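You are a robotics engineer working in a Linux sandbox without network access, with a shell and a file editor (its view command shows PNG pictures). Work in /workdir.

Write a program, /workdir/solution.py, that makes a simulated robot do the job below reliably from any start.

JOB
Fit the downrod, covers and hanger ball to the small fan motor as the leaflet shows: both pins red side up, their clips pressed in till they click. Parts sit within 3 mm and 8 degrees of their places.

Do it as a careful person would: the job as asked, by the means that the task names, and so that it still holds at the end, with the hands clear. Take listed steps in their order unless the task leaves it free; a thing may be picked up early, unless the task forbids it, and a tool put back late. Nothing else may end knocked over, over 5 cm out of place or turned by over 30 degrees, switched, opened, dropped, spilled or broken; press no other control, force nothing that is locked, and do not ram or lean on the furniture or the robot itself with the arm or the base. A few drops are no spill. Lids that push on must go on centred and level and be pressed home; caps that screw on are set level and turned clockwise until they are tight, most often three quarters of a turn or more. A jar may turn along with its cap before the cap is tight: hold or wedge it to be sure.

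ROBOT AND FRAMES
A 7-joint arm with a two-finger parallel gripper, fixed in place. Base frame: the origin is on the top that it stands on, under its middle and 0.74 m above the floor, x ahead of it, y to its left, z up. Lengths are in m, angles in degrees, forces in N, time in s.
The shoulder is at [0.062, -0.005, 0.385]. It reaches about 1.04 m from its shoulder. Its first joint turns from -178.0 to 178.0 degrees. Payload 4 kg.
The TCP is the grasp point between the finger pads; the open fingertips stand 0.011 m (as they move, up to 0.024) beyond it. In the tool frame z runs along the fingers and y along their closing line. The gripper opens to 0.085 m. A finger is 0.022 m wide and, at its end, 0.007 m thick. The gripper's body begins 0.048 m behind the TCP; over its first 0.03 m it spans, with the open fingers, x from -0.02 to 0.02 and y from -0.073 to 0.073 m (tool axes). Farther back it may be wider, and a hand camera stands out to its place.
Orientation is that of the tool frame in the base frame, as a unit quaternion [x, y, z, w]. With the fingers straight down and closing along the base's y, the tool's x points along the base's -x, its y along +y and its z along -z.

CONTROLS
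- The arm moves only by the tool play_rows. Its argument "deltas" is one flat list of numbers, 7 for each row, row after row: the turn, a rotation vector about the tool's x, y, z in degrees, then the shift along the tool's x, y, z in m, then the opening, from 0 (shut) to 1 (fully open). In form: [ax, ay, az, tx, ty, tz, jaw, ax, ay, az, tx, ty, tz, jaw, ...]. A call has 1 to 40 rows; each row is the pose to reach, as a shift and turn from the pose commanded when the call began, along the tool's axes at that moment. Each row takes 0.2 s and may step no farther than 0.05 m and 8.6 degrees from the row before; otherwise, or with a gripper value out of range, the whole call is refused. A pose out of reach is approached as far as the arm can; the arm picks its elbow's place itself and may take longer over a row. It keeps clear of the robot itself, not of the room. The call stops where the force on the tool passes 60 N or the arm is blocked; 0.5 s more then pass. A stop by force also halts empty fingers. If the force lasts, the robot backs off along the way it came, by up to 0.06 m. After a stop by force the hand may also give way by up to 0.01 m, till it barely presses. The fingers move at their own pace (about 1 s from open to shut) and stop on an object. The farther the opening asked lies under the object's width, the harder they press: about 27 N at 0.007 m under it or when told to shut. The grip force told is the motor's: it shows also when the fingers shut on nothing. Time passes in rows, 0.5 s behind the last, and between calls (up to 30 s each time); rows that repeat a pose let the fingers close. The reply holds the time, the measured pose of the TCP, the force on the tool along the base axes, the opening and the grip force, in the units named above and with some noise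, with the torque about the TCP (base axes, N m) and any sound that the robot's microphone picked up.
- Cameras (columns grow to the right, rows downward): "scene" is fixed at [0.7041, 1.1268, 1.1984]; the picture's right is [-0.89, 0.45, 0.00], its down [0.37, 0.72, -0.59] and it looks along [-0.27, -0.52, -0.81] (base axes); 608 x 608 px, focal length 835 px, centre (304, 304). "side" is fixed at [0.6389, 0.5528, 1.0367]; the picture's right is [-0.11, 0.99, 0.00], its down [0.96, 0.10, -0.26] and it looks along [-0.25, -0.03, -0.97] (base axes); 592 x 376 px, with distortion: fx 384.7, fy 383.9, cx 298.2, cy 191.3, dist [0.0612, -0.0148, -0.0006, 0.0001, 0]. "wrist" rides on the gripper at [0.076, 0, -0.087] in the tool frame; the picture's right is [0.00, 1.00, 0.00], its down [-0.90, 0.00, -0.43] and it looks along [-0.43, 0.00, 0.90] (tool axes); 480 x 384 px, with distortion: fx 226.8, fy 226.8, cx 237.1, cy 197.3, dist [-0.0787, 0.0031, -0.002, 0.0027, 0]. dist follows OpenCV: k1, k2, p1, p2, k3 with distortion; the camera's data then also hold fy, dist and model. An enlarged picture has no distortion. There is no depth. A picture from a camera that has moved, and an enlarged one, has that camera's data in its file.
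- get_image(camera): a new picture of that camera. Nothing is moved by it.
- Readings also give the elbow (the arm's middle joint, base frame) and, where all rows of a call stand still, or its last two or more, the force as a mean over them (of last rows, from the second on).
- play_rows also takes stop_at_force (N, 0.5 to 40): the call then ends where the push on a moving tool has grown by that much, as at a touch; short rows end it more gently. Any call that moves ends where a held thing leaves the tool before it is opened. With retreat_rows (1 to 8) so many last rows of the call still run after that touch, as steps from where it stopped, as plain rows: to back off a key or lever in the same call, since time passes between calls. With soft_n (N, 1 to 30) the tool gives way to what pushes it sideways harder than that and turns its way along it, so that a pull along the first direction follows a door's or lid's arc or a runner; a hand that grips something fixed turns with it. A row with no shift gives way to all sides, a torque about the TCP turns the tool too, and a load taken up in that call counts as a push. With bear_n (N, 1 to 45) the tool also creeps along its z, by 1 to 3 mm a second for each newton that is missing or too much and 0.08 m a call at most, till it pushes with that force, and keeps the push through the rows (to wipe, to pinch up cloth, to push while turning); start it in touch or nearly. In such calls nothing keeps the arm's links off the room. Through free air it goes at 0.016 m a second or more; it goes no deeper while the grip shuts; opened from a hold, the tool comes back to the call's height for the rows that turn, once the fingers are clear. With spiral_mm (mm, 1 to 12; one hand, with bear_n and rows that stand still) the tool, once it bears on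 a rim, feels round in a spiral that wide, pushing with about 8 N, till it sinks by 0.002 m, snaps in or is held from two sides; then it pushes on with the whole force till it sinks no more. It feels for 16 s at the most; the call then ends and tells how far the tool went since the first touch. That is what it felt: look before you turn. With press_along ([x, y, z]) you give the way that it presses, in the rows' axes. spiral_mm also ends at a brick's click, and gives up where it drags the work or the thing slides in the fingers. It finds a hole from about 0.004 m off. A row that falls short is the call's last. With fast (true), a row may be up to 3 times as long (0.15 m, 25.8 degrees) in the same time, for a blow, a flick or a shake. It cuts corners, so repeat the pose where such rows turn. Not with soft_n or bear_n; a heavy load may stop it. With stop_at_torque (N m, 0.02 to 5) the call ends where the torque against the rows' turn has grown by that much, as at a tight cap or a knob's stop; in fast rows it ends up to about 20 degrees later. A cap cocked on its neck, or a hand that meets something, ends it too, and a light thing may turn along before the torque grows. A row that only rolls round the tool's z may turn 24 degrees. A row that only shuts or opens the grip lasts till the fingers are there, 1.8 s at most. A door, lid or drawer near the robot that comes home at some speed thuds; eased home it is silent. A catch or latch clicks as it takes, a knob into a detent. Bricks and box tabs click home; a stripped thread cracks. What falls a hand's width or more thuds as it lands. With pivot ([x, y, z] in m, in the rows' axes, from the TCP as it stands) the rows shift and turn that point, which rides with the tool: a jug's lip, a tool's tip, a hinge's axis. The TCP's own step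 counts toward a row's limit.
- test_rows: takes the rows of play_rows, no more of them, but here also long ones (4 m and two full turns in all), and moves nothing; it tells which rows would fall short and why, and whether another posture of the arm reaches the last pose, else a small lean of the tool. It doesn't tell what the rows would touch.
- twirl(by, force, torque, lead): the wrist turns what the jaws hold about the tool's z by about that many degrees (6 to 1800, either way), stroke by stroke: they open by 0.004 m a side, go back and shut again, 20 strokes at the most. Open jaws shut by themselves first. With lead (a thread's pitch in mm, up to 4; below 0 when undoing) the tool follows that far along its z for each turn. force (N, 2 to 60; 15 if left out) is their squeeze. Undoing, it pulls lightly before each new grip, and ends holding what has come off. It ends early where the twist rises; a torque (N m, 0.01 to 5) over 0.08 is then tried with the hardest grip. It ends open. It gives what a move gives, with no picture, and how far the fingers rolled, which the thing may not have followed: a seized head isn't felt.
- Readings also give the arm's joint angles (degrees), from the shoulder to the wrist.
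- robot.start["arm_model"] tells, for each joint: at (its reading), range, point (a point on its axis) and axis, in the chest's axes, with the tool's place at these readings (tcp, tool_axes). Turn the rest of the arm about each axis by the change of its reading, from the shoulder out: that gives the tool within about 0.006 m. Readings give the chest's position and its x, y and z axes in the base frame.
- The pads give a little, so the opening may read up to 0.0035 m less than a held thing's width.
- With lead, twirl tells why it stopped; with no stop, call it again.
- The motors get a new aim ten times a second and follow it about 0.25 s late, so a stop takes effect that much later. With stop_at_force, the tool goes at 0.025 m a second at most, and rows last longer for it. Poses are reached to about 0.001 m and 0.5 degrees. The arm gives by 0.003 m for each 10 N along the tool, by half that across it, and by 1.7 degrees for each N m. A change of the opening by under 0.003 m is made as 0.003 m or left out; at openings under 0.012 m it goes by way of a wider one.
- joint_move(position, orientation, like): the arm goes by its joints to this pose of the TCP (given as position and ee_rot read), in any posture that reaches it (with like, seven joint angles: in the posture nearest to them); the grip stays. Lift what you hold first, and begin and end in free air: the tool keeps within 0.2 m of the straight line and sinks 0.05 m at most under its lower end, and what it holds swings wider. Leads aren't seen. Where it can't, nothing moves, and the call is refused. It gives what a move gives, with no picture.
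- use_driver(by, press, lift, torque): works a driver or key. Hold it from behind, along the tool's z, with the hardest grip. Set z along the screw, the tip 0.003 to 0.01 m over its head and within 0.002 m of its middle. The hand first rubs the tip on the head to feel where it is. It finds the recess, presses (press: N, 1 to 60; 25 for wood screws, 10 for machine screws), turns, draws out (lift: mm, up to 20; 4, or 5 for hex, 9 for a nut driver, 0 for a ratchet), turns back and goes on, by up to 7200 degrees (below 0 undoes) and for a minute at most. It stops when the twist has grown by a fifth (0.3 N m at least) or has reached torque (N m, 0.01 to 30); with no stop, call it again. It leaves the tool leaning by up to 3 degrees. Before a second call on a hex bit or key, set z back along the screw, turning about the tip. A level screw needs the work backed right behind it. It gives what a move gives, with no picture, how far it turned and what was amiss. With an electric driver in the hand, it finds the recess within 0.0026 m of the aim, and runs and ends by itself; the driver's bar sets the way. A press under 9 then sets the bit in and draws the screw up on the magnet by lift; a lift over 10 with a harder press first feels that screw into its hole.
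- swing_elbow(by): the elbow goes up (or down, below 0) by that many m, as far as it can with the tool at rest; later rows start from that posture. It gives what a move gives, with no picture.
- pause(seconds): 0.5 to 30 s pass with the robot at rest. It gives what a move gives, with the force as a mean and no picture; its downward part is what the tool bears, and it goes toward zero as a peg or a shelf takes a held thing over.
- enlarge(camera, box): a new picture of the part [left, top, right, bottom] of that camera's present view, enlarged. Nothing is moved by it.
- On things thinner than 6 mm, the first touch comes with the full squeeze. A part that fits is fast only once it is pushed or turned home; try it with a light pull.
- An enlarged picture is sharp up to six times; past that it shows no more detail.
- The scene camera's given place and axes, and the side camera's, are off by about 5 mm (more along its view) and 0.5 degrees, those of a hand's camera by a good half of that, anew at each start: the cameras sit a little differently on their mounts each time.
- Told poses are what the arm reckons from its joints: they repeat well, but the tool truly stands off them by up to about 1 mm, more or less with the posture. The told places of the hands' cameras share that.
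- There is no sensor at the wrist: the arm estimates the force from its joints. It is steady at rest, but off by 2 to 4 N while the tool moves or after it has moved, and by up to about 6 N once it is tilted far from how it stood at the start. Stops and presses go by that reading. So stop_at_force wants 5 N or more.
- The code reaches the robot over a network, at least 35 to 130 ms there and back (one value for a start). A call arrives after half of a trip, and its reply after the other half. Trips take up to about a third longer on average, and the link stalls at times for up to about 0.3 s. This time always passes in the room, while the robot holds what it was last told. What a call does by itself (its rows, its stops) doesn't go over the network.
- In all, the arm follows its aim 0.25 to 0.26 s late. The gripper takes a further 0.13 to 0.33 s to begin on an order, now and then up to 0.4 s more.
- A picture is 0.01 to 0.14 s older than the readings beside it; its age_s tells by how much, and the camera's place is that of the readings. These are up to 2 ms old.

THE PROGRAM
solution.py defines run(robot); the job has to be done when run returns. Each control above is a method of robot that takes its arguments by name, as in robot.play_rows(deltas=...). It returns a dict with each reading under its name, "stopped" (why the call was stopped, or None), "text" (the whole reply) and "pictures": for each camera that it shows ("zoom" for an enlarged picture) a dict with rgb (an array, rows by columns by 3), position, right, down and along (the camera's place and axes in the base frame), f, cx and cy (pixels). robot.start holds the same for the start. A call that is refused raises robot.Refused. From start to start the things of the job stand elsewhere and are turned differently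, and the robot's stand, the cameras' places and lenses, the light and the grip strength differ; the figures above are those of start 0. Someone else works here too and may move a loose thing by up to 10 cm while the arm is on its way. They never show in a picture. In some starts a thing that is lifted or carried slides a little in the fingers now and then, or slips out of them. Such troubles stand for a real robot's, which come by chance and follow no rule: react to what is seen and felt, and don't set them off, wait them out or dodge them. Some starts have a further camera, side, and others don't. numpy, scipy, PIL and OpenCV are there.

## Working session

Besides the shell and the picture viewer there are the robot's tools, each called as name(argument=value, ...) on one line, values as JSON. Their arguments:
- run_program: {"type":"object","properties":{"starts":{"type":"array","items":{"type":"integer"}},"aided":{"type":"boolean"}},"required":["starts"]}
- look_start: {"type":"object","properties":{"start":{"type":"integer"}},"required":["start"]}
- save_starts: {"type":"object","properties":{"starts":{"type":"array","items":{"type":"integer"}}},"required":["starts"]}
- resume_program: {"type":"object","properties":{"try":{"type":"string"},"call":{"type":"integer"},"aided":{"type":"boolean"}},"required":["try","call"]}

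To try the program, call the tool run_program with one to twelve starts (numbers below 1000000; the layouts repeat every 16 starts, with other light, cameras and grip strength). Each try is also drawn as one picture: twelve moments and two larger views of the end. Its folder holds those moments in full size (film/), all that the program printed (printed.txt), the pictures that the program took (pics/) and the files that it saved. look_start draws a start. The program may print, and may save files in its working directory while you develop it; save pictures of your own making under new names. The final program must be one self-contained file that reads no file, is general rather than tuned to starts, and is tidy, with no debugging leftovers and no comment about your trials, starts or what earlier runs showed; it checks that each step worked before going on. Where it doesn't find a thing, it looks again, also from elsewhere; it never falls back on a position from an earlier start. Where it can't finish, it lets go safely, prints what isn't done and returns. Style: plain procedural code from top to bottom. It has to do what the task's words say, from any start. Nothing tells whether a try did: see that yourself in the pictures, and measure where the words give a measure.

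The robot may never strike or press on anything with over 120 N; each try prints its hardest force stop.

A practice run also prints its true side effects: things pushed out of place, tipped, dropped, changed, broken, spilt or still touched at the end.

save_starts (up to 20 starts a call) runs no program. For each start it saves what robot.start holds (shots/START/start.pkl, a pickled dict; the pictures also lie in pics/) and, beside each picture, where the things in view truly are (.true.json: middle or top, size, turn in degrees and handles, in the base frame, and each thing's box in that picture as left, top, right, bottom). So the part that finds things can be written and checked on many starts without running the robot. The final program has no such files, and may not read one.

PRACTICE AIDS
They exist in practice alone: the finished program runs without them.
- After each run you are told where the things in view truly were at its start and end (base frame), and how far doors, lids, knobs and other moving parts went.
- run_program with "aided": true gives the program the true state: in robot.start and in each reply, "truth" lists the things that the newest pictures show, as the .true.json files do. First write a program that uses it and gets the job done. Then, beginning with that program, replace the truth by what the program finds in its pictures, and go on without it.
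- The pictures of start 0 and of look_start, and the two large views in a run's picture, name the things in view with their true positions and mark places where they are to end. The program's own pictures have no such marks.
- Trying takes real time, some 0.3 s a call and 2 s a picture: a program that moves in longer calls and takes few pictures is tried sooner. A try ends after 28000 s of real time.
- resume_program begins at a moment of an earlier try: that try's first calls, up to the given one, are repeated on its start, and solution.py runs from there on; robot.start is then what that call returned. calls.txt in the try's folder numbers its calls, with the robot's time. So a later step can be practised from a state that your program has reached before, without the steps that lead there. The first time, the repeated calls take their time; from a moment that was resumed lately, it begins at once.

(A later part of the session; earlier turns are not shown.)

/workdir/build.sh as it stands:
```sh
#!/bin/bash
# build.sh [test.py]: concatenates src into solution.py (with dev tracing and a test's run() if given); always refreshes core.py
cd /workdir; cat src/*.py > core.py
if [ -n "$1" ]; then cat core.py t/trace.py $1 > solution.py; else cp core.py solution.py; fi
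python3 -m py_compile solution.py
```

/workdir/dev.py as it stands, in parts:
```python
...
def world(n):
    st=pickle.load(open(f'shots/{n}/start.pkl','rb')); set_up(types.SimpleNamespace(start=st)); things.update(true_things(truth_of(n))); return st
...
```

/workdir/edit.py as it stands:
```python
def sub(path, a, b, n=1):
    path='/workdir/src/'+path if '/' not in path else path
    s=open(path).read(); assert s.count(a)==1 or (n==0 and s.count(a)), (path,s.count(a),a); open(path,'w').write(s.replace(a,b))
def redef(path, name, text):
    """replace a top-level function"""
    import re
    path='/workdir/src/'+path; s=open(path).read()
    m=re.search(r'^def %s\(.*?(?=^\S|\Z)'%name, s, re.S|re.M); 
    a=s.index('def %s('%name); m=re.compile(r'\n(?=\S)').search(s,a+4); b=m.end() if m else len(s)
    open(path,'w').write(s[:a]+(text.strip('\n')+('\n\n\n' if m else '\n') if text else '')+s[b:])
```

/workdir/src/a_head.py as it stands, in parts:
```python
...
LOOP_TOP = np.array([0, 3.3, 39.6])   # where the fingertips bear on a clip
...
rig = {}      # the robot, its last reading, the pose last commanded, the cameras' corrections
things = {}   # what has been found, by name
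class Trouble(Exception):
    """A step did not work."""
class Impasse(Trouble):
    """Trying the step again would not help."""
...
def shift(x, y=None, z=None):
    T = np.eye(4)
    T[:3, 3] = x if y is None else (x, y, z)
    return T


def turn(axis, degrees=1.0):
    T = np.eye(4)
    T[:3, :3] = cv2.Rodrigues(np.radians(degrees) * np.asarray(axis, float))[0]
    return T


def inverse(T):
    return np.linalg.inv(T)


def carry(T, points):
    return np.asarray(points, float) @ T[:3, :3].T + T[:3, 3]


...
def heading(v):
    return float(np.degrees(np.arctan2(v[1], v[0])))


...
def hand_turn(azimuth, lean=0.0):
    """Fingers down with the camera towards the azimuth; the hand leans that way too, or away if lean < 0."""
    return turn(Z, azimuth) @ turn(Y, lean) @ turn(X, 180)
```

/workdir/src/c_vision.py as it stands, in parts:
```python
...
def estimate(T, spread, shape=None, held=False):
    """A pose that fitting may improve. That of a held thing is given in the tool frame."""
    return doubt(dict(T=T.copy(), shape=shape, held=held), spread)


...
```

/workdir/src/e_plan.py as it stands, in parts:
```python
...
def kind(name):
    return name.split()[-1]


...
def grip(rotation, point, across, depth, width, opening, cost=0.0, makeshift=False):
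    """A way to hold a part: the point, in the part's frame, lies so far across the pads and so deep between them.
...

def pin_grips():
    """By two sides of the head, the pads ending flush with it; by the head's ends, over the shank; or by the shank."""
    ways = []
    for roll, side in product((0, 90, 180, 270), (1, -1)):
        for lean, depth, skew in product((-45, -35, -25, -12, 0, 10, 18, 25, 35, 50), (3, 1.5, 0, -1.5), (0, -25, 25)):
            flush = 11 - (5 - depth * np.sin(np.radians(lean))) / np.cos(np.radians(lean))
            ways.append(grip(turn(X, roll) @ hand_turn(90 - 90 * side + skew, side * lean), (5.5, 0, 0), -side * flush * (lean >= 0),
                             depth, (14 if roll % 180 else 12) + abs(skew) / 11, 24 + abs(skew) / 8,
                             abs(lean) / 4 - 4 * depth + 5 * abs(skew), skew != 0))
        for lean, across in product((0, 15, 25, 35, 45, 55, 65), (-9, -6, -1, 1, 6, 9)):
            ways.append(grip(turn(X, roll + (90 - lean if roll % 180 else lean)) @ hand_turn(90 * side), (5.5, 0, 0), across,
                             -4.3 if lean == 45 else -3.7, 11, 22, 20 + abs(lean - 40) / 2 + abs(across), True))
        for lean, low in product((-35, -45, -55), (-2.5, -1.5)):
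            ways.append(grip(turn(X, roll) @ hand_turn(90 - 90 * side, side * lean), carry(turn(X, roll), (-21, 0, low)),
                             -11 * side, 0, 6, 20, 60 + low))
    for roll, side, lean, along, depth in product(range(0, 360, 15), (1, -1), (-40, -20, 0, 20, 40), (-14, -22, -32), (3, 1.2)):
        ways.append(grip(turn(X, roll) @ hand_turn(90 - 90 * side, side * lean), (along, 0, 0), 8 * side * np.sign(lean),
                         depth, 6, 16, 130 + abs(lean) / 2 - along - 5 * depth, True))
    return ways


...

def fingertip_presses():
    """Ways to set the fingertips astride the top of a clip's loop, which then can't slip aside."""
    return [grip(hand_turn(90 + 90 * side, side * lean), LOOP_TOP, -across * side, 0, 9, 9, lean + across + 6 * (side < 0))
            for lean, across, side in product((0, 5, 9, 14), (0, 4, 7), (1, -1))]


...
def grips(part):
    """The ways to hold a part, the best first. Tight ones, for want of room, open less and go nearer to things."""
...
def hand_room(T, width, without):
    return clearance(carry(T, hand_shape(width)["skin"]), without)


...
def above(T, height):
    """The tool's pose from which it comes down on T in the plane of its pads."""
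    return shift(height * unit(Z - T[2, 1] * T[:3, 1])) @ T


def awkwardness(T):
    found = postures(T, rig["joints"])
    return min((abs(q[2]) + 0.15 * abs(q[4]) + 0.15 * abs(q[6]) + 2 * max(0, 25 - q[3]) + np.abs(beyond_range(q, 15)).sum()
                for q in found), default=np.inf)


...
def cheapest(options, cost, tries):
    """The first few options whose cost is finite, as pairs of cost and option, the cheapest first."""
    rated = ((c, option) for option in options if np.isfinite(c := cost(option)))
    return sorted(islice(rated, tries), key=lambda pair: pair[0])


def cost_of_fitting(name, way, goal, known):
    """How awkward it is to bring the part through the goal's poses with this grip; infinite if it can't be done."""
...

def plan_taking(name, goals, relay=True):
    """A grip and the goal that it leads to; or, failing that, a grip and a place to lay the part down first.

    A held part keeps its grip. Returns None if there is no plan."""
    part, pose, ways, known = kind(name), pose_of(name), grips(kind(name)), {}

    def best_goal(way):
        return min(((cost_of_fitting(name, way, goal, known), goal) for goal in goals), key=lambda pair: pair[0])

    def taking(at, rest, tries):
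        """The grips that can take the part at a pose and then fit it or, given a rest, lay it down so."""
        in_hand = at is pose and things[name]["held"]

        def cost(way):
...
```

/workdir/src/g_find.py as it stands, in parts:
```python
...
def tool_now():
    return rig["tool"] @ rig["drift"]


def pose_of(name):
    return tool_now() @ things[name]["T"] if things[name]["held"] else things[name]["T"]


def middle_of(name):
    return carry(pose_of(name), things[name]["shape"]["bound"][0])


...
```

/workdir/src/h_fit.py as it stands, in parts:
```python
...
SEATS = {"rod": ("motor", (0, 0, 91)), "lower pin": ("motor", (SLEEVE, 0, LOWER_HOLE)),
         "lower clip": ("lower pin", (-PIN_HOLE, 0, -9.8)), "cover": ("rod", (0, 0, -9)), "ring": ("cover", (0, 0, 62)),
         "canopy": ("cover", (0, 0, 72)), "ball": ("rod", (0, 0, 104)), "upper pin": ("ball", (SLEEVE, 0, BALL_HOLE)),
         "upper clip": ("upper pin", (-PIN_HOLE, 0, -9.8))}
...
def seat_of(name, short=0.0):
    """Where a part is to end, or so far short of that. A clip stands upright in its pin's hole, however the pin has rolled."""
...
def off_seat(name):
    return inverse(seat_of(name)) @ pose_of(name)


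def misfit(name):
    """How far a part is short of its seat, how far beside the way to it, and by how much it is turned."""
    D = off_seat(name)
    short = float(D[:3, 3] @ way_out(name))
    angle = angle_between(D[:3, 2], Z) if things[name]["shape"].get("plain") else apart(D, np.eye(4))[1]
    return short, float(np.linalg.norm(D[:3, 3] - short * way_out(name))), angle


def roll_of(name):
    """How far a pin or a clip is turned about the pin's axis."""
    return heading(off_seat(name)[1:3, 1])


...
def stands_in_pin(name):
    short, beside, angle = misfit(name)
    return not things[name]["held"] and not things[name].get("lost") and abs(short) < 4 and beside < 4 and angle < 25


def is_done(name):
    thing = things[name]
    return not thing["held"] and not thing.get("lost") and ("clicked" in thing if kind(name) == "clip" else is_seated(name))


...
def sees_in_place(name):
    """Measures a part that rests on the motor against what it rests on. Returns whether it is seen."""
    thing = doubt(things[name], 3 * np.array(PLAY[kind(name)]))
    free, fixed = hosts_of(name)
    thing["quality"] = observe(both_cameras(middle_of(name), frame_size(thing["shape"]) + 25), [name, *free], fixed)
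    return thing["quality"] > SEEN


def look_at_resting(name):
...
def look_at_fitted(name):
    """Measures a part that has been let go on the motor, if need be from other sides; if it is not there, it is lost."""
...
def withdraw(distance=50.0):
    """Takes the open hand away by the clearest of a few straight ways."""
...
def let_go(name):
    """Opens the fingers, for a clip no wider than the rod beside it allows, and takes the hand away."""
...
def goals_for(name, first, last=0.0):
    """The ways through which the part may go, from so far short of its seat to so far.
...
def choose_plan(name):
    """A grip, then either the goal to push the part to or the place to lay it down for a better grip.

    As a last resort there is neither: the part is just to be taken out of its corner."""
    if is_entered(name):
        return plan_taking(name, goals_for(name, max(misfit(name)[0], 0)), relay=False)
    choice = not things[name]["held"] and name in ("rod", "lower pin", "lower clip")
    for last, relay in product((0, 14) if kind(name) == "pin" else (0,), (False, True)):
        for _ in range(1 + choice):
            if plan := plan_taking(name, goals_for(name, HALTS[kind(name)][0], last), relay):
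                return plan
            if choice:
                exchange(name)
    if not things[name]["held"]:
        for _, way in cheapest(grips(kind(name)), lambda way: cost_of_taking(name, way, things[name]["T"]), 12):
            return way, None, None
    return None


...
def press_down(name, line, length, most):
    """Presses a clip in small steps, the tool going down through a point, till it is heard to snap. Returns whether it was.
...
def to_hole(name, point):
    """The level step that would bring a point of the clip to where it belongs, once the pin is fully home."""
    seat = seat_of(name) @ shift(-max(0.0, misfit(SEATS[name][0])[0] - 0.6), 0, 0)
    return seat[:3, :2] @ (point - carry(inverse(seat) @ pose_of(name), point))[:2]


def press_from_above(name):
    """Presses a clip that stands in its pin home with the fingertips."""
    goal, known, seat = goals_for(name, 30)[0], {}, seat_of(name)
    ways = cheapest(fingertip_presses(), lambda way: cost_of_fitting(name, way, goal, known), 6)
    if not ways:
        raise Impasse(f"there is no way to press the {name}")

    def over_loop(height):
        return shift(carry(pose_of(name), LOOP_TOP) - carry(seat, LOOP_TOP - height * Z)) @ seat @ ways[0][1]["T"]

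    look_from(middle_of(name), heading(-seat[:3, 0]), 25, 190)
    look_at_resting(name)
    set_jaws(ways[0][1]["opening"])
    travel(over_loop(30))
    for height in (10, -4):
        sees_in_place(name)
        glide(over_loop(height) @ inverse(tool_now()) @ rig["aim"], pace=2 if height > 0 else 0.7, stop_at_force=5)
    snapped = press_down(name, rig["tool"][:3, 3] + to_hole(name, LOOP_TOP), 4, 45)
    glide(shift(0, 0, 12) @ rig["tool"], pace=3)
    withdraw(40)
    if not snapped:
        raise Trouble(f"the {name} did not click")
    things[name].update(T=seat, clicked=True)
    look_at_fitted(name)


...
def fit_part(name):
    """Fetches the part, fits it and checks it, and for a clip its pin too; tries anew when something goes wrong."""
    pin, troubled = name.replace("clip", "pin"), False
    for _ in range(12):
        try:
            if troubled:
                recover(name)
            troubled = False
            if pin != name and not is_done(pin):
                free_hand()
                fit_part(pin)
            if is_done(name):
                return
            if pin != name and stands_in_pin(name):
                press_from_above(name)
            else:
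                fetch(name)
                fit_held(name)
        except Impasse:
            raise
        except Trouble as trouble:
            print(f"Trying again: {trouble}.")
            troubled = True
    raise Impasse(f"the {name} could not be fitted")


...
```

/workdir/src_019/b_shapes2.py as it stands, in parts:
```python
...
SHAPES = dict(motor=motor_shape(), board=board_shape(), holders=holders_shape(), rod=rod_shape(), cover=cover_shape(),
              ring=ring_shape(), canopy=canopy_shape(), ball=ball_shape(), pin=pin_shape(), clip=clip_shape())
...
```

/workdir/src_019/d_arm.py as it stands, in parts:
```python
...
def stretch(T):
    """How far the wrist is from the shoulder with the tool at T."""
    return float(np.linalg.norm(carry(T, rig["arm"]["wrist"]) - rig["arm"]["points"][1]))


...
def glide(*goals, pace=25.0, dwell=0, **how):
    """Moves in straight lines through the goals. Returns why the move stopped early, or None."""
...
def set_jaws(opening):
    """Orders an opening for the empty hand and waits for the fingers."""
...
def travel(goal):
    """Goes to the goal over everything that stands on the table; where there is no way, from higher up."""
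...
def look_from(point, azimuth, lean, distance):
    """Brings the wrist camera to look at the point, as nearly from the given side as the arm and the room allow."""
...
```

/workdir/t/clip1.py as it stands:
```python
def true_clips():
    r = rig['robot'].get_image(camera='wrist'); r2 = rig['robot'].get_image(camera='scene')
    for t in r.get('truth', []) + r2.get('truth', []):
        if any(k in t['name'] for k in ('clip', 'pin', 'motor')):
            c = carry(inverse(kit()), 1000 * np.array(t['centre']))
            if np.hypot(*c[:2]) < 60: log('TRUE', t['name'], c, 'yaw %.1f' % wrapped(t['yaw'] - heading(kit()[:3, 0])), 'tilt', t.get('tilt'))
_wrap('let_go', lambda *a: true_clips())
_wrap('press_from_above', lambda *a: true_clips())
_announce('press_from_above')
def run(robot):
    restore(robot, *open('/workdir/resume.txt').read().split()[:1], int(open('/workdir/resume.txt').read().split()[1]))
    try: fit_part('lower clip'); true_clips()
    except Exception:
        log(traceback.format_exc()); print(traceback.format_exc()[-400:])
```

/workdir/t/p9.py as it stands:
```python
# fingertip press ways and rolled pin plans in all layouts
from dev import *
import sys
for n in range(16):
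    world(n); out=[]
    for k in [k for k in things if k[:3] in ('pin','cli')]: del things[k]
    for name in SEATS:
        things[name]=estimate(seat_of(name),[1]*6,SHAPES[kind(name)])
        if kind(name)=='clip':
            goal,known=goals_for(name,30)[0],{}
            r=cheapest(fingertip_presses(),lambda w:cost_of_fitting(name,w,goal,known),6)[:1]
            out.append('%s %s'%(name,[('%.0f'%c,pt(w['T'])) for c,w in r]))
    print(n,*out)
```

```bash
cd /workdir && cat t/trace.py && grep -h "DONE.*clip" runs/019_*/log.txt | cut -c1-200
```

```text
# ======== development tracing
import pickle, time, traceback
np.set_printoptions(precision=1, suppress=True, linewidth=200)
_log = [None]; _n = [0]; _t0 = time.time()
def log(*a):
    if _log[0] is None: _log[0] = open('log.txt', 'a', buffering=1)
    print(*a, file=_log[0])
def pose_text(T):
    return '%s %s' % (np.round(T[:3, 3], 1), np.round(Rotation.from_matrix(T[:3, :3]).as_euler('ZYX', degrees=True), 1))
def in_kit(T):
    return inverse(kit()) @ T if 'motor' in things else T
class Traced:
    def __init__(s, robot): s.r = robot; s.start = robot.start; s.Refused = robot.Refused; s.n = 0
    def __getattr__(s, name):
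        def call(**k):
            extra = {a: b for a, b in k.items() if a not in ('deltas', 'position', 'orientation', 'like')}
            try: r = getattr(s.r, name)(**k)
            except s.Refused as e:
                log('  REFUSED', name, e, np.round(k.get('like', 0))); raise
            s.n += 1
            if 'position' in r:
                T = shift(1000 * np.array(r['position'])); T[:3, :3] = Rotation.from_quat(r['ee_rot']).as_matrix()
                known = ('stopped', 'text', 't', 'position', 'ee_rot', 'force', 'wrist_torque', 'width', 'grasp_force', 'joint angles', 'elbow', "joints allow a turn about the tool's z of", 'chest position', 'chest axes', 'truth', 'pictures')
                log(' #%d' % s.n, name[:5], extra or '', 't', r['t'], pose_text(in_kit(T)), 'F', in_kit(np.eye(4))[:3, :3] @ r['force'], 'w', round(r['width'] * 1000, 1), ('STOP ' + r['stopped'][11:50]) if r['stopped'] else '', {a: b for a, b in r.items() if a not in known and a != 'mean force' and not a.startswith('stopped')} or '', np.round(r['joint angles']).astype(int) if name == 'joint_move' else '')
            else: log(' #%d' % s.n, name, k.get('camera', r['text'][:200]))
            if 'truth' in r: rig['truth'] = r['truth']
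            return r
        return call
_make_view = make_view
def make_view(picture, camera):
    v = _make_view(picture, camera); _n[0] += 1; v['id'] = _n[0]
    with open('view%03d.pkl' % _n[0], 'wb') as f:
        pickle.dump(dict(picture={k: (cv2.imencode('.png', np.asarray(x).astype(np.uint8))[1] if k == 'rgb' else x) for k, x in picture.items()}, camera=camera, joints=rig['joints'], arm=rig['arm'], tool=rig['tool'], width=rig['width'], mount=rig['mount'], drift=rig['drift'], call=getattr(rig['robot'], 'n', 0),
                         lens={k: l['T'] for k, l in rig['lens'].items()}, things={k: (t['T'], t['held']) for k, t in things.items()}, truth=rig.get('truth')), f)
    log('   view', _n[0], camera)
    return v

def checkpoint(label):
    n = rig['robot'].n
    state = dict(rig={k: v for k, v in rig.items() if k != 'robot' and not isinstance(k, tuple)}, things={k: {a: b for a, b in t.items() if a != 'shape'} for k, t in things.items()}, n=n, view=_n[0])
    pickle.dump(state, open('state%03d.pkl' % n, 'wb')); log('==== checkpoint', label, 'call', n)
def restore(robot, run, n):
    state = pickle.load(open('/workdir/runs/%s/state%03d.pkl' % (run, n), 'rb'))
    rig.clear(); things.clear(); rig.update(state['rig'], robot=Traced(robot)); rig['robot'].n = state['n']; _n[0] = state['view']
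    for k, t in state['things'].items(): things[k] = dict(t, shape=SHAPES[k.split()[-1]])
    log('restored', run, n, 'off by', np.array(robot.start['position']) * 1000 - rig['tool'][:3, 3] if 'position' in robot.start else '')

def _wrap(name, after):
    f = globals()[name]
    def g(*a, **k):
        t = time.process_time(); before = {n: th['T'] for n, th in things.items()}
        r = f(*a, **k)
        try: after(r, before, time.process_time() - t, *a, **k)
        except Exception as e: log('trace hook failed', name, repr(e))
        return r
    globals()[name] = g
_last = {}
_wrap('fit', lambda r, b, t, *a, **k: _last.update(found=r.round(2).tolist()))
def _obs(r, before, t, views, free, fixed=()):
    log('OBSERVE', 'ok' if r > SEEN else 'BAD', free, list(fixed), '%.2f' % r, _last['found'][:2], 'drift', pose_text(rig['drift']))
    for n in free:
        m = ''
        if n in SEATS and SEATS[n][0] in things and misfit(n)[1] < 40: m = 'misfit %s' % np.round(misfit(n), 1)
        log('     ', n, 'change', pose_text(inverse(before[n]) @ things[n]['T']), 'now', pose_text(in_kit(pose_of(n))), m)
_wrap('observe', _obs)
def _lik(r, before, t, views, name, guesses, resting=False):
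    log('LIKELIEST', name, 'of', len(guesses), 'q %.2f colour %.2f' % r[:2], pose_text(inverse(things[name]['T']) @ r[2]['T'] if r[2]['held'] else in_kit(r[2]['T'])), 'cpu %.0f' % t)
_wrap('likeliest', _lik)
_wrap('recognise', lambda r, b, t, name, T, fallen=None: log('RECOGNISE', name, r, fallen, pose_text(in_kit(T)), 'cpu %.0f' % t))
_wrap('finds_it_slid', lambda r, b, t, name: log('SLID?', name, r))
_wrap('stations_of', lambda r, b, t, name: log('STATIONS', name, np.round(r[:2]).tolist()) if 'clip' in name else None)
_wrap('shows_clip', lambda r, b, t, name, s: log('shows', s[0], r))
def _plan(r, before, t, name, goals, relay=True):
    log('PLAN', name, 'cpu %.0f' % t, None if r is None else (pose_text(r[0]['T']), 'w %.0f cost %.0f' % (r[0]['width'], r[0]['cost']), 'place ' + pose_text(in_kit(r[2])) if r[2] is not None else 'direct short %.0f roll %.0f' % (r[1]['short'], r[1]['roll'])))
_wrap('plan_taking', _plan)
_wrap('calibrate', lambda *a: log('CALIBRATE', _last['found'], pose_text(rig['lens']['wrist']['T'])))
_wrap('calibrate_scene_camera', lambda *a: log('SCENE', _last['found'], pose_text(rig['lens']['scene']['T'])))
_wrap('survey', lambda *a: checkpoint('survey'))
def _done(r, b, t, name):
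    log('DONE', name, np.round(misfit(name), 1), pose_text(in_kit(pose_of(name)))); rig['done'] = rig.get('done', []) + [name]; checkpoint(name)
_wrap('fit_part', _done)
def _announce(name):
    f = globals()[name]
    def g(*a, **k):
        log('>>', name, *[x for x in a if isinstance(x, (str, float, int))]); return f(*a, **k)
    globals()[name] = g
for _f in ('pick', 'lift', 'lay_down', 'bring_in', 'slide_home', 'click_home', 'let_go', 'recover', 'put_aside', 'inspect_pin', 'find_hole', 'press_down', 'roll_upright', 'stand_tall', 'search'): _announce(_f)
def _trouble(self, *a): log('TROUBLE', *a); Exception.__init__(self, *a)
Trouble.__init__ = _trouble
DONE lower clip [-0.3  0.3  2.2] [-20.    0.3  96.6] [-1.4  0.4 -2.1]
DONE upper clip [0.1 0.3 0.6] [-19.9   0.1 216.3] [-0.7 -0.1  0. ]
DONE lower clip [0.3 0.6 2.5] [-20.    0.1  96.9] [ 1.3  0.5 -2.4]
DONE upper clip [-0.8  1.3  3.2] [-22.4  -1.1 216.8] [-1.6  1.3 -0. ]
DONE lower clip [-0.3  0.2  0.2] [-21.2   0.1  96.1] [ 1.1  0.1 -0.2]
DONE upper clip [0.7 1.  1.9] [-21.4   0.2 216.4] [-1.6  1.7  0.4]
DONE lower clip [-0.1  0.6  1.8] [-20.3  -0.2  96.4] [-2.2 -0.5 -0.2]
DONE upper clip [0.1 0.1 0.9] [-20.5   0.9 216. ] [ 0.8  0.  -0.2]
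DONE lower clip [0.5 0.4 1.6] [-20.5   1.1  97.2] [-0.1 -0.6  1.2]
DONE upper clip [-0.   0.2  3.7] [-19.8  -1.  216.3] [-1.7  0.  -1.2]
DONE lower clip [0.4 1.2 5.4] [-20.5  -0.4  96.9] [ 0.5  0.3 -5.4]
DONE upper clip [-0.   1.1  1.9] [-20.1   1.4 216.5] [-0.1  0.   1.7]
DONE lower clip [0.6 0.7 1.1] [-23.1   0.3  96.8] [ 1.2 -0.  -1. ]
DONE upper clip [1.3 0.5 1. ] [-23.5   0.4 216. ] [ 0.3  0.7 -0.6]
DONE lower clip [-0.3  0.8  2.7] [-19.5  -1.3  96.7] [-0.6 -0.6 -2.2]
DONE lower clip [1.2 0.2 1.4] [-20.7   0.5  97.5] [1.9 1.3 0.4]
DONE upper clip [0.2 0.4 1.4] [-21.2  -0.2 216.2] [-2.5  0.6 -1. ]
DONE lower clip [0.3 0.4 0.4] [-20.9   0.4  96.4] [ 0.2  0.3 -0.2]
DONE upper clip [0.2 0.3 1.6] [-20.2  -0.  216.9] [-2.2  0.3 -0.1]
DONE lower clip [-0.1  0.5  5.1] [-20.4  -0.5  96.3] [ 4.1  0.2 -2.4]
DONE upper clip [0.1 0.2 1.2] [-19.9   0.4 216.1] [ 0.   0.1 -0.4]
```

```bash
cd /workdir && cat > e1.py <<'EOF'
from edit import *
sub('e_plan.py','''def fingertip_presses():''','''def loop_pinches():
    """Ways to come down round the outer part of a clip's loop, for which there is room even beside the rod."""
    return [grip(hand_turn(90 * side, side * lean), (0, y, 30), -11 * side, 0, 7, 7.5, 10 * y + abs(lean - 25) / 3)
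            for y, lean, side in product((3.5, 4.5, 5.5, 6.5), (25, 32, 12, 40, 0), (1, -1))]


def fingertip_presses():''')
redef('h_fit.py','press_from_above','''def reach_for_clip(name, ways, point, depth):
    """Brings the empty fingers down to a clip that stands in its pin, lined up on this point of it and square to its seat."""
    goal, known, seat = goals_for(name, 30)[0], {}, seat_of(name)
    ways = cheapest(ways, lambda way: cost_of_fitting(name, way, goal, known), 6)
    if not ways:
        raise Impasse(f"there is no way to reach the {name}")

    def over_clip(height):
        return shift(carry(pose_of(name), point) - carry(seat, point - height * Z)) @ seat @ ways[0][1]["T"]

    look_from(middle_of(name), heading(-seat[:3, 0]), 25, 190)
    look_at_resting(name)
    set_jaws(ways[0][1]["opening"])
    travel(over_clip(35))
    for height, pace in (14 - depth, 2), (-depth, 0.7):
        sees_in_place(name)
        glide(over_clip(height) @ inverse(tool_now()) @ rig["aim"], pace=pace, stop_at_force=5)


def press_from_above(name):
    """Presses a clip that stands in its pin home with the fingertips."""
    reach_for_clip(name, fingertip_presses(), LOOP_TOP, 4)
    snapped = press_down(name, rig["tool"][:3, 3] + to_hole(name, LOOP_TOP), 4, 45)
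    glide(shift(0, 0, 12) @ rig["tool"], pace=3)
    withdraw(40)
    if not snapped:
        raise Trouble(f"the {name} did not click")
    things[name].update(T=seat_of(name), clicked=True)
    look_at_fitted(name)


def square_up(name):
    """Turns a clip that has clicked but stands askew into line, by shutting the fingers on its loop."""
    things[name]["squared"] = things[name].get("squared", 0) + 1
    reach_for_clip(name, loop_pinches(), 24 * Z, 0)
    set_jaws(0)
    glide(rig["aim"], dwell=3)
    things[name].update(T=inverse(tool_now()) @ seat_of(name), held=True, gripped=rig["width"])
    let_go(name)
    look_at_fitted(name)
''')
sub('h_fit.py','''def is_done(name):''','''def stands_askew(name):
    """Whether a clip is turned about its straight leg, and it is still worth trying to square it."""
    return kind(name) == "clip" and abs(heading(off_seat(name)[:3, 0])) > 5 and things[name].get("squared", 0) < 3


def is_done(name):''')
sub('h_fit.py','''            if is_done(name):
                return
            if pin != name and stands_in_pin(name):''','''            if is_done(name):
                if not stands_askew(name):
                    return
                square_up(name)
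            elif pin != name and stands_in_pin(name):''')
EOF
python3 e1.py && sed -i 's/_announce(.press_from_above.)/_announce("press_from_above"); _announce("square_up")/' t/clip1.py && ./build.sh t/clip1.py && sed 's/fingertip_presses()/loop_pinches()/; s/pt(w\[.T.\]))/"%.1f"%hand_room(seat_of(name)@w["T"],7.5,[name]),w["cost"].__round__(1))/' t/p9.py > t/p10.py && python3 -m t.p10; grep -n "checkpoint\|>> \|TRUE\|DONE" runs/023_*/log.txt
```

```text
0 lower clip [] upper clip []
1 lower clip [] upper clip []
2 lower clip [] upper clip []
3 lower clip [] upper clip []
4 lower clip [] upper clip []
5 lower clip [] upper clip []
6 lower clip [] upper clip []
7 lower clip [] upper clip []
8 lower clip [] upper clip []
9 lower clip [] upper clip []
10 lower clip [] upper clip []
11 lower clip [] upper clip []
12 lower clip [] upper clip []
13 lower clip [] upper clip []
14 lower clip [] upper clip []
15 lower clip [] upper clip []
3:>> pick lower clip
35:>> lift lower clip
45:>> bring_in lower clip
97:>> click_home lower clip
98:>> find_hole lower clip
109:>> press_down lower clip 10.550118318879981 32
125:>> let_go lower clip
130:TRUE cross pin [  0.4   0.2 106.9] yaw 0.1 tilt 5
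131:TRUE spring clip [-19.6   4.2 117.9] yaw -3.9 tilt 9
132:TRUE small fan motor [ 0.4  0.2 65.9] yaw 0.1 tilt 0
133:TRUE cross pin [  0.4   0.2 106.9] yaw 0.1 tilt 5
134:TRUE spring clip [-19.6   4.2 117.9] yaw -3.9 tilt 9
135:TRUE small fan motor [ 0.4  0.2 65.9] yaw 0.1 tilt 0
145:>> press_from_above lower clip
182:>> press_down lower clip 4 45
202:TRUE cross pin [  0.4   0.2 106.9] yaw 0.1 tilt 0
203:TRUE spring clip [-19.6   3.2 116.9] yaw -11.9 tilt 0
204:TRUE small fan motor [ 0.4  0.2 65.9] yaw 0.1 tilt 0
205:TRUE cross pin [  0.4   0.2 106.9] yaw 0.1 tilt 0
206:TRUE spring clip [-19.6   3.2 116.9] yaw -11.9 tilt 0
207:TRUE small fan motor [ 0.4  0.2 65.9] yaw 0.1 tilt 0
208:DONE lower clip [-0.5  0.3 11.4] [-20.3   0.7  96.3] [-11.2   0.3  -0.3]
209:==== checkpoint lower clip call 300
212:TRUE cross pin [  0.4   0.2 106.9] yaw 0.1 tilt 0
213:TRUE spring clip [-19.6   3.2 116.9] yaw -11.9 tilt 0
214:TRUE small fan motor [ 0.4  0.2 65.9] yaw 0.1 tilt 0
215:TRUE cross pin [  0.4   0.2 106.9] yaw 0.1 tilt 0
216:TRUE spring clip [-19.6   3.2 116.9] yaw -11.9 tilt 0
217:TRUE small fan motor [ 0.4  0.2 65.9] yaw 0.1 tilt 0
```

```bash
cd /workdir && cat > t/p11.py <<'EOF'
from dev import *
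world(15)
for k in [k for k in things if k[:3] in ('pin','cli')]: del things[k]
for name in SEATS:
    things[name]=estimate(seat_of(name),[1]*6,SHAPES[kind(name)])
    if kind(name)=='clip':
        print(name)
        for y,z,lean in product((3.5,4.5,5.5,6.5,7.5),(30,33),(12,25,40)):
            w=grip(hand_turn(90,lean),(0,y,z),-11,0,7,7.5)
            T=seat_of(name)@w['T']
            print(y,z,lean,[round(hand_room(T,o,[name]),1) for o in (1.4,4.9,6,7,7.5,10.5)],round(hand_room(shift(0,0,-2)@T,7,[name]),1))
EOF
python3 -m t.p11; sed -n '/def fingertip/,$p' src/b_shapes.py; grep -h "PLAN.*clip" runs/019_*/log.txt | cut -c1-150 | head -8
```

```text
lower clip
3.5 30 12 [-1.2, -1.2, -1.2, -1.2, -1.2, -1.2] -1.2
3.5 30 25 [0.8, -0.2, -0.4, -0.6, -0.8, -1.2] -1.0
3.5 30 40 [-0.2, -0.8, -1.0, -1.4, -1.6, -1.4] -1.9
3.5 33 12 [-1.2, -1.2, -1.2, -1.2, -1.2, -1.2] -1.2
3.5 33 25 [0.8, -0.2, -0.4, -0.6, -0.8, -1.2] -0.6
3.5 33 40 [1.6, 0.6, 0.3, 0.2, -0.2, -1.2] -0.8
4.5 30 12 [-1.2, -1.2, -1.2, -1.2, -1.2, -1.2] -1.2
4.5 30 25 [1.6, 0.8, 0.6, 0.6, 0.4, -1.0] -1.0
4.5 30 40 [0.6, -0.6, -0.6, -0.8, -1.0, -1.7] -1.8
4.5 33 12 [-1.2, -1.2, -1.2, -1.2, -1.2, -1.2] -1.2
4.5 33 25 [1.6, 0.8, 0.6, 0.6, 0.4, -1.0] 0.6
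4.5 33 40 [2.2, 1.2, 1.0, 0.6, 0.4, -1.0] -0.8
5.5 30 12 [-1.0, -1.0, -1.0, -1.0, -1.0, -1.0] -1.0
5.5 30 25 [1.0, 1.0, 1.0, 1.0, 1.0, -0.6] -0.4
5.5 30 40 [1.2, -0.4, -0.6, -0.8, -0.8, -1.0] -1.2
5.5 33 12 [-1.0, -1.0, -1.0, -1.0, -1.0, -1.0] -1.0
5.5 33 25 [2.1, 1.8, 1.6, 1.2, 1.0, -0.6] 1.0
5.5 33 40 [2.7, 1.6, 1.5, 1.2, 1.0, -0.6] 0.2
6.5 30 12 [-1.0, -1.0, -1.0, -1.0, -1.0, -1.0] -1.0
6.5 30 25 [0.2, 0.2, 0.2, 0.2, 0.2, 0.2] -0.2
6.5 30 40 [1.4, 0.6, 0.2, -0.4, -0.6, -0.8] -1.2
6.5 33 12 [-1.0, -1.0, -1.0, -1.0, -1.0, -1.0] -1.0
6.5 33 25 [1.9, 1.9, 1.9, 1.8, 1.4, 0.2] 0.2
6.5 33 40 [3.2, 2.1, 2.0, 1.7, 1.4, 0.2] 0.4
7.5 30 12 [-0.8, -0.8, -0.8, -0.8, -0.8, -0.8] -0.8
7.5 30 25 [-0.6, -0.6, -0.6, -0.6, -0.6, -0.6] -0.6
7.5 30 40 [1.8, 1.0, 1.0, 0.6, 0.4, -0.6] -0.8
7.5 33 12 [-0.8, -0.8, -0.8, -0.8, -0.8, -0.8] -0.8
7.5 33 25 [1.9, 1.9, 1.9, 1.9, 1.9, 0.8] -0.4
7.5 33 40 [3.9, 2.8, 2.4, 2.2, 2.0, 0.8] 0.9
upper clip
3.5 30 12 [0.6, -0.2, -0.4, -0.6, -0.7, -0.8] -2.2
3.5 30 25 [-0.6, -1.2, -1.4, -1.8, -2.0, -2.4] -2.2
3.5 30 40 [-1.0, -2.4, -2.4, -2.4, -2.6, -2.6] -2.4
3.5 33 12 [3.2, 2.6, 2.5, 2.5, 2.4, 2.1] 0.4
3.5 33 25 [1.8, 1.0, 0.8, 0.6, 0.4, 0.2] -1.2
3.5 33 40 [0.4, -0.8, -1.0, -1.4, -1.6, -2.0] -2.4
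4.5 30 12 [0.6, -0.2, -0.2, -0.2, -0.3, -0.8] -2.2
4.5 30 25 [-0.3, -1.1, -1.2, -1.4, -1.4, -2.2] -2.4
4.5 30 40 [-0.8, -2.0, -2.4, -2.4, -2.4, -2.4] -2.4
4.5 33 12 [3.5, 2.9, 2.7, 2.6, 2.6, 2.2] 0.7
4.5 33 25 [2.3, 1.3, 1.1, 1.0, 0.8, 0.4] -0.8
4.5 33 40 [0.7, -0.4, -0.6, -1.0, -1.0, -1.8] -1.8
5.5 30 12 [0.8, 0.3, -0.2, -0.2, -0.2, -0.4] -1.8
5.5 30 25 [0.3, -0.7, -1.0, -1.4, -1.4, -1.6] -2.4
5.5 30 40 [-0.4, -1.4, -1.8, -2.2, -2.4, -2.4] -2.2
5.5 33 12 [3.7, 3.1, 3.0, 2.9, 2.8, 2.5] 1.0
5.5 33 25 [2.6, 1.7, 1.6, 1.3, 1.1, 0.8] -0.4
5.5 33 40 [1.3, 0.3, -0.2, -0.6, -0.7, -1.0] -1.4
6.5 30 12 [1.0, 0.4, 0.4, 0.3, 0.2, -0.2] -1.8
6.5 30 25 [0.7, -0.4, -0.4, -0.8, -1.0, -1.4] -2.2
6.5 30 40 [0.2, -1.0, -1.2, -1.6, -1.6, -2.4] -2.6
6.5 33 12 [3.9, 3.4, 3.1, 3.0, 3.0, 2.7] 1.1
6.5 33 25 [3.0, 2.2, 2.0, 1.8, 1.7, 1.1] -0.2
6.5 33 40 [1.9, 0.7, 0.6, 0.2, -0.2, -0.8] -1.3
7.5 30 12 [1.2, 0.6, 0.4, 0.4, 0.4, 0.2] -1.4
7.5 30 25 [1.0, 0.2, -0.3, -0.4, -0.4, -1.1] -1.6
7.5 30 40 [0.6, -0.7, -1.0, -1.2, -1.2, -2.0] -1.8
7.5 33 12 [4.1, 3.5, 3.4, 3.3, 3.2, 3.0] 1.4
7.5 33 25 [3.6, 2.5, 2.3, 2.1, 2.0, 1.7] 0.6
7.5 33 40 [2.4, 1.3, 1.1, 0.8, 0.6, -0.2] -0.7
def fingertip(width):
    """How far the fingertips stand beyond the TCP at this opening."""
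    return float(np.sqrt(57.15 ** 2 - (width / 2 - 5.7) ** 2) - 32.4)


def hand_shape(width):
    width = round(2 * width) / 2
    if ("hand", width) not in rig:
        half, tip = width / 2, fingertip(width)
        blocks = [(-20, 20, -42, 42, -85, -48), (-39, 39, -39, 39, -190, -82), (-60, -37, -15, 15, -120, -79),
                  (62, 98, -14, 14, -116, -80), (39, 62, -8, 8, -128, -100), (39, 77, -46, 46, -180, -135)]
        for s in (-1, 1):
            blocks += [(-11, 11, s * half, s * (half + 6.6), tip - 37.5, tip),
                       (-7, 7, s * (half + 6), s * (half + 13.3), tip - 44, tip - 5.5),
                       (-13, 13, s * (half + 2), s * (half + 31), tip - 56, tip - 43)]
            for k in (0.2, 0.5, 0.8):
                inner, outer, z = np.array([half + 4, half + 33, tip - 54]) * (1 - k) + k * np.array([7, 57 + 0.4 * half, -66])
                blocks += [(-19.5, 19.5, s * inner, s * (inner + 20), z - 9, z + 5), (-11, 11, s * inner, s * outer, z - 9, z + 5)]
        shape = block_shape(blocks, pitch=9.0)
        tips = [stroke([(-x, half + y, tip - z), (x, half + y, tip - z)], 2) for x, y, z in ((11, 6.6, 0), (7, 13.3, 5.5))]
        rig["hand", width] = dict(shape, skin=np.vstack([shape["skin"], both_sides(np.vstack(tips))[:, :3]]))
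    return rig["hand", width]


def fingers_shape(width):
    """The edges of the fingers that the wrist camera sees."""
    half, tip, lines = width / 2 + 0.1, fingertip(width), []
    for s in (-1, 1):
        inner, outer = s * (half + 1.6), s * (half + 6.65)
        lines += [stroke([(x, y, tip - 36.5), (x, y, tip - 4)]) for x, y in ((11, inner), (11, outer), (-11, s * half))]
        lines += [stroke([(x, inner, z), (x, outer, z)], 0.3)[2:-2] for x, z in ((11, tip - 37.45), (10.1, tip - 0.9))]
        lines.append(stroke([(6.8, s * (half + 13.7), tip - 30), (6.8, s * (half + 13.7), tip - 12)]))
        lines.append(stroke([(6.8, s * (half + 8), tip - 5.65), (6.8, s * (half + 10.5), tip - 5.65)], 0.3))
    return dict(hand_shape(width), lines=np.vstack(lines))


PLAN lower clip cpu 5 ('[-0.  24.8 51.6] [ 90.  25. 180.]', 'w 1 cost 25', 'direct short 0 roll 0')
PLAN upper clip cpu 3 ('[ 0.  5. 57.] [-90.   0. 180.]', 'w 1 cost 0', 'direct short 0 roll 0')
PLAN lower clip cpu 8 ('[-0.  25.8 47.5] [ 90.  32. 180.]', 'w 1 cost 22', 'direct short 0 roll 0')
PLAN upper clip cpu 4 ('[ 0.   5.  55.5] [-90.   0. 180.]', 'w 1 cost -5', 'direct short 0 roll 0')
PLAN lower clip cpu 5 ('[-0.  24.8 49. ] [ 90.  32. 180.]', 'w 1 cost 21', 'direct short 0 roll 0')
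PLAN upper clip cpu 4 ('[ 0.  5. 57.] [-90.   0. 180.]', 'w 1 cost 0', 'direct short 0 roll 0')
PLAN lower clip cpu 6 ('[ 0.  25.8 47.5] [-90. -32. 180.]', 'w 1 cost 22', 'direct short 0 roll 0')
PLAN upper clip cpu 3 ('[ 0.  5. 57.] [-90.   0. 180.]', 'w 1 cost 0', 'direct short 0 roll 0')
```

```bash
cd /workdir && cat > e1.py <<'EOF'
from edit import *
redef('e_plan.py','loop_pinches','''def loop_pinches():
    """Ways to come down round the outer part of a clip's loop, for which there is room even beside the rod."""
    return [grip(hand_turn(90 * side, side * lean), (0, y, 33), -11 * side, 0, 7, 7.5, 10 * y + lean / 3)
            for y, lean, side in product((4.5, 5.5, 6.5), (12, 25, 32, 40), (1, -1))]
''')
EOF
python3 e1.py && ./build.sh t/clip1.py && python3 -m t.p10; ls runs/023_*/state*; tail -3 runs/023_*/calls.txt; head -3 runs/023_*/calls.txt
```

```text
0 lower clip [('17', '1.4', 75.7)] upper clip [('15', '2.6', 49.0)]
1 lower clip [('17', '1.4', 75.7)] upper clip [('15', '2.6', 49.0)]
2 lower clip [('12', '1.0', 63.3)] upper clip [('12', '3.0', 69.0)]
3 lower clip [('16', '1.4', 75.7)] upper clip [('16', '2.6', 49.0)]
4 lower clip [('16', '1.4', 75.7)] upper clip [('16', '2.6', 49.0)]
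5 lower clip [('17', '1.4', 75.7)] upper clip [('15', '2.6', 49.0)]
6 lower clip [('17', '1.4', 75.7)] upper clip [('15', '2.6', 49.0)]
7 lower clip [('17', '1.4', 75.7)] upper clip [('15', '2.6', 49.0)]
8 lower clip [('16', '1.4', 75.7)] upper clip [('16', '2.6', 49.0)]
9 lower clip [('16', '1.4', 75.7)] upper clip [('16', '2.6', 49.0)]
10 lower clip [('16', '1.4', 75.7)] upper clip [('16', '2.6', 49.0)]
11 lower clip [('17', '1.4', 75.7)] upper clip [('15', '2.6', 49.0)]
12 lower clip [('13', '1.4', 75.7)] upper clip [('13', '3.0', 69.0)]
13 lower clip [('16', '1.4', 75.7)] upper clip [('16', '2.6', 49.0)]
14 lower clip [('18', '1.4', 75.7)] upper clip [('14', '2.6', 49.0)]
15 lower clip [('17', '1.4', 75.7)] upper clip [('15', '2.6', 49.0)]
runs/023_start175/state300.pkl
300 403.9 s get_image
301 404.0 s get_image
302 404.1 s get_image
1 0.1 s get_image
2 0.2 s get_image
3 9.8 s joint_move
```

```bash
cd /workdir && cat > t/p12.py <<'EOF'
# plans for a pin that lies rolled in its hole
from dev import *
import sys,time
for n in map(int,sys.argv[1:]):
    world(n)
    for k in [k for k in things if k[:3] in ('pin','cli')]: del things[k]
    for name in SEATS:
        things[name]=estimate(seat_of(name),[1]*6,SHAPES[kind(name)])
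        if kind(name)=='pin':
            out=[]
            for roll in (-150,-90,-60,-41,-20,-8,8,20,41,60,90,135,180):
                things[name]['T']=seat_of(name)@turn(X,roll); steps=[]
                for k in range(5):
                    plan=choose_plan(name)
                    if not plan: steps.append('X'); break
                    steps.append(plan[1]['roll']); things[name]['T']=seat_of(name)@turn(X,plan[1]['roll'])
                    if plan[1]['roll']==0: break
                out.append('%d:%s'%(roll,','.join(map(str,steps))))
            things[name]['T']=seat_of(name)
            print(n,name,*out,flush=True)
EOF
time python3 -m t.p12 15 0 2 10
```

```text
15 lower pin -150:X -90:-60,X -60:X -41:X -20:0 -8:0 8:0 20:0 41:X 60:X 90:45,X 135:X 180:135,X
15 upper pin -150:X -90:-30,X -60:X -41:X -20:0 -8:0 8:0 20:X 41:X 60:X 90:45,X 135:X 180:120,X
0 lower pin -150:X -90:X -60:X -41:X -20:0 -8:0 8:0 20:X 41:X 60:X 90:45,X 135:X 180:135,X
0 upper pin -150:X -90:-45,X -60:X -41:X -20:0 -8:0 8:X 20:X 41:X 60:X 90:30,X 135:X 180:120,X
2 lower pin -150:-120,-30,0 -90:-30,0 -60:-30,0 -41:X -20:0 -8:0 8:0 20:0 41:X 60:X 90:45,X 135:X 180:-120,-30,0
2 upper pin -150:X -90:-30,X -60:-30,X -41:X -20:0 -8:0 8:0 20:0 41:X 60:30,X 90:30,X 135:X 180:120,30,X
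10 lower pin -150:X -90:X -60:X -41:X -20:0 -8:0 8:0 20:X 41:X 60:X 90:45,X 135:X 180:135,X
Still running in the background as job /tmp/bash_jobs.1000/9e081549526e (pid 5514).
```

```bash
cd /workdir; cat /tmp/bash_jobs.1000/9e081549526e/rc 2>/dev/null; grep -c "roll_upright" runs/017_*/log.txt runs/019_*/log.txt | grep -v ":0"; cat > t/p13.py <<'EOF'
# why no grip takes a rolled pin
from dev import *
import sys,collections
n,roll=int(sys.argv[1]),float(sys.argv[2])
world(n)
for k in [k for k in things if k[:3] in ('pin','cli')]: del things[k]
for name in SEATS:
    things[name]=estimate(seat_of(name),[1]*6,SHAPES[kind(name)])
    if kind(name)=='pin':
        pose=things[name]['T']=seat_of(name)@turn(X,roll)
        print(name)
        for r,side in product((0,90,180,270),(1,-1)):
          for lean,out in product((18,25,35,50,65),(0,4)):
            depth=1.5
            flush = 11 - (5 - depth * np.sin(np.radians(lean))) / np.cos(np.radians(lean))
            w=grip(turn(X, r) @ hand_turn(90 - 90 * side, side * lean), (5.5+out, 0, 0), -side * np.clip(flush,0,11), depth, 14 if r%180 else 12, 20)
            T=pose@w['T']
            if T[2,2]>-0.3: continue
            print(r,side,lean,out,'down %.2f'%T[2,2],'reach %.0f'%(rig['arm']['span']-stretch(T)),'room',[round(hand_room(T,o,[name]),1) for o in (w['width'],20)],'above %.1f'%min(hand_room(above(T,h),20,[name]) for h in (15,30,50,80,120,170)),'back %.1f'%min(hand_room(T@shift(0,0,-h),20,[name]) for h in (15,30,50,80)),'awk %.0f'%awkwardness(T))
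        things[name]['T']=seat_of(name)
        break
EOF
python3 -m t.p13 15 41
```

```text
0
runs/017_start128/log.txt:2
runs/017_start129/log.txt:2
runs/017_start130/log.txt:2
runs/017_start131/log.txt:2
runs/017_start132/log.txt:2
runs/017_start133/log.txt:1
runs/017_start134/log.txt:2
runs/017_start135/log.txt:2
runs/017_start136/log.txt:2
runs/017_start137/log.txt:1
runs/017_start140/log.txt:2
runs/017_start143/log.txt:2
runs/019_start154/log.txt:1
runs/019_start160/log.txt:1
runs/019_start165/log.txt:1
lower pin
0 1 18 0 down -0.72 reach 23 room [1.2, 2.2] above 2.2 back 5.5 awk 22
0 1 18 4 down -0.72 reach 20 room [5.0, 5.8] above 5.2 back 9.5 awk 24
0 1 25 0 down -0.68 reach -2 room [1.0, 2.0] above 2.7 back 7.3 awk inf
0 1 25 4 down -0.68 reach -5 room [5.0, 5.8] above 5.9 back 11.3 awk inf
0 1 35 0 down -0.62 reach -35 room [0.8, 1.8] above 3.5 back 9.4 awk inf
0 1 35 4 down -0.62 reach -39 room [4.8, 5.6] above 6.6 back 13.4 awk inf
0 1 50 0 down -0.49 reach -77 room [0.6, 1.4] above 5.1 back 12.0 awk inf
0 1 50 4 down -0.49 reach -80 room [4.6, 4.5] above 8.4 back 12.2 awk inf
0 1 65 0 down -0.32 reach -107 room [0.6, 0.8] above 4.9 back 10.0 awk inf
0 1 65 4 down -0.32 reach -111 room [4.6, 3.4] above 8.7 back 10.2 awk inf
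0 -1 18 0 down -0.72 reach 23 room [1.2, 2.2] above 2.2 back 5.5 awk 36
0 -1 18 4 down -0.72 reach 20 room [5.0, 5.8] above 5.2 back 9.5 awk 38
0 -1 25 0 down -0.68 reach -2 room [1.0, 2.0] above 2.7 back 7.3 awk inf
0 -1 25 4 down -0.68 reach -6 room [5.0, 5.8] above 5.9 back 11.3 awk inf
0 -1 35 0 down -0.62 reach -35 room [0.8, 1.8] above 3.5 back 9.4 awk inf
0 -1 35 4 down -0.62 reach -39 room [4.8, 5.6] above 6.6 back 13.4 awk inf
0 -1 50 0 down -0.49 reach -77 room [0.6, 1.4] above 5.1 back 12.0 awk inf
0 -1 50 4 down -0.49 reach -80 room [4.6, 4.5] above 8.4 back 12.2 awk inf
0 -1 65 0 down -0.32 reach -107 room [0.6, 0.8] above 4.9 back 10.0 awk inf
0 -1 65 4 down -0.32 reach -111 room [4.6, 3.4] above 8.7 back 10.2 awk inf
270 1 18 0 down -0.62 reach 159 room [1.2, 1.8] above 2.0 back 5.8 awk 14
270 1 18 4 down -0.62 reach 155 room [5.0, 5.6] above 5.5 back 9.8 awk 14
270 1 25 0 down -0.59 reach 121 room [1.0, 1.6] above 2.4 back 7.6 awk 13
270 1 25 4 down -0.59 reach 117 room [5.0, 5.4] above 5.7 back 11.4 awk 12
270 1 35 0 down -0.54 reach 69 room [0.8, 1.4] above 3.2 back 9.8 awk 11
270 1 35 4 down -0.54 reach 65 room [4.8, 5.2] above 6.5 back 13.6 awk 11
270 1 50 0 down -0.42 reach -1 room [0.6, 1.0] above 4.9 back 10.2 awk inf
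270 1 50 4 down -0.42 reach -5 room [4.6, 3.6] above 8.4 back 10.5 awk inf
270 -1 18 0 down -0.62 reach 159 room [1.2, 1.8] above 2.0 back 5.8 awk 27
270 -1 18 4 down -0.62 reach 155 room [5.0, 5.6] above 5.5 back 9.8 awk 27
270 -1 25 0 down -0.59 reach 121 room [1.0, 1.6] above 2.4 back 7.6 awk 27
270 -1 25 4 down -0.59 reach 117 room [5.0, 5.4] above 5.7 back 11.4 awk 27
270 -1 35 0 down -0.54 reach 69 room [0.8, 1.4] above 3.2 back 9.8 awk 26
270 -1 35 4 down -0.54 reach 65 room [4.8, 5.2] above 6.5 back 13.6 awk 26
270 -1 50 0 down -0.42 reach -1 room [0.6, 1.0] above 4.9 back 10.2 awk inf
270 -1 50 4 down -0.42 reach -5 room [4.6, 3.6] above 8.4 back 10.5 awk inf
```

```bash
cd /workdir && cat > e1.py <<'EOF'
from edit import *
redef('e_plan.py','pin_grips','''def head_grip(roll, side, lean, depth, skew=0, outward=0.0):
    """By two sides of a pin's head, the pads ending flush with it or so much farther out."""
    flush = 11 - (5 - depth * np.sin(np.radians(lean))) / np.cos(np.radians(lean))
    return grip(turn(X, roll) @ hand_turn(90 - 90 * side + skew, side * lean), (5.5 + outward, 0, 0), -side * flush * (lean >= 0),
                depth, (14 if roll % 180 else 12) + abs(skew) / 11, 24 + abs(skew) / 8,
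                abs(lean) / 4 - 4 * depth + 5 * abs(skew) + 10 * outward, skew != 0)


def pin_grips():
    """By two sides of the head; by the head's ends, over the shank; or by the shank."""
    ways = []
    for roll, side in product((0, 90, 180, 270), (1, -1)):
        for lean, depth, skew in product((-45, -35, -25, -12, 0, 10, 18, 25, 35, 50), (3, 1.5, 0, -1.5), (0, -25, 25)):
            ways.append(head_grip(roll, side, lean, depth, skew))
        for lean, across in product((0, 15, 25, 35, 45, 55, 65), (-9, -6, -1, 1, 6, 9)):
            ways.append(grip(turn(X, roll + (90 - lean if roll % 180 else lean)) @ hand_turn(90 * side), (5.5, 0, 0), across,
                             -4.3 if lean == 45 else -3.7, 11, 22, 20 + abs(lean - 40) / 2 + abs(across), True))
        for lean, low in product((-35, -45, -55), (-2.5, -1.5)):
            ways.append(grip(turn(X, roll) @ hand_turn(90 - 90 * side, side * lean), carry(turn(X, roll), (-21, 0, low)),
                             -11 * side, 0, 6, 20, 60 + low))
    for roll, side, lean, along, depth in product(range(0, 360, 15), (1, -1), (-40, -20, 0, 20, 40), (-14, -22, -32), (3, 1.2)):
        ways.append(grip(turn(X, roll) @ hand_turn(90 - 90 * side, side * lean), (along, 0, 0), 8 * side * np.sign(lean),
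                         depth, 6, 16, 130 + abs(lean) / 2 - along - 5 * depth, True))
    return ways


def rolling_grips():
    """By the outer end of the head of a pin in its hole, which leaves room to roll the hand with it."""
    return [dict(head_grip(roll, side, lean, depth, outward=3.5), opening=21)
            for lean, depth, roll, side in product((18, 25, 10, 35), (3, 1.5), (0, 90, 180, 270), (1, -1))]
''')
sub('e_plan.py','''def plan_taking(name, goals, relay=True):
    """A grip and the goal that it leads to; or, failing that, a grip and a place to lay the part down first.

    A held part keeps its grip. Returns None if there is no plan."""
    part, pose, ways, known = kind(name), pose_of(name), grips(kind(name)), {}
''','''def plan_taking(name, goals, relay=True, more_ways=()):
    """A grip and the goal that it leads to; or, failing that, a grip and a place to lay the part down first.

    A held part keeps its grip. Returns None if there is no plan."""
    part, pose, known = kind(name), pose_of(name), {}
    ways = sorted([*grips(part), *more_ways], key=lambda way: way["cost"])
''')
sub('h_fit.py','''        return plan_taking(name, goals_for(name, max(misfit(name)[0], 0)), relay=False)
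''','''        rolled = kind(name) == "pin" and abs(roll_of(name)) > 5
        return plan_taking(name, goals_for(name, max(misfit(name)[0], 0)), False, rolling_grips() if rolled else ())
''')
EOF
python3 e1.py && sed -i 's/def _plan(r, before, t, name, goals, relay=True):/def _plan(r, before, t, name, goals, *a, **k):/' t/trace.py && ./build.sh t/clip1.py && echo "023_start175 300" > resume.txt && (nohup python3 -m t.p12 15 0 10 2 > v/p12.txt 2>&1 &) ; sleep 1
```

```text
(no output)
```

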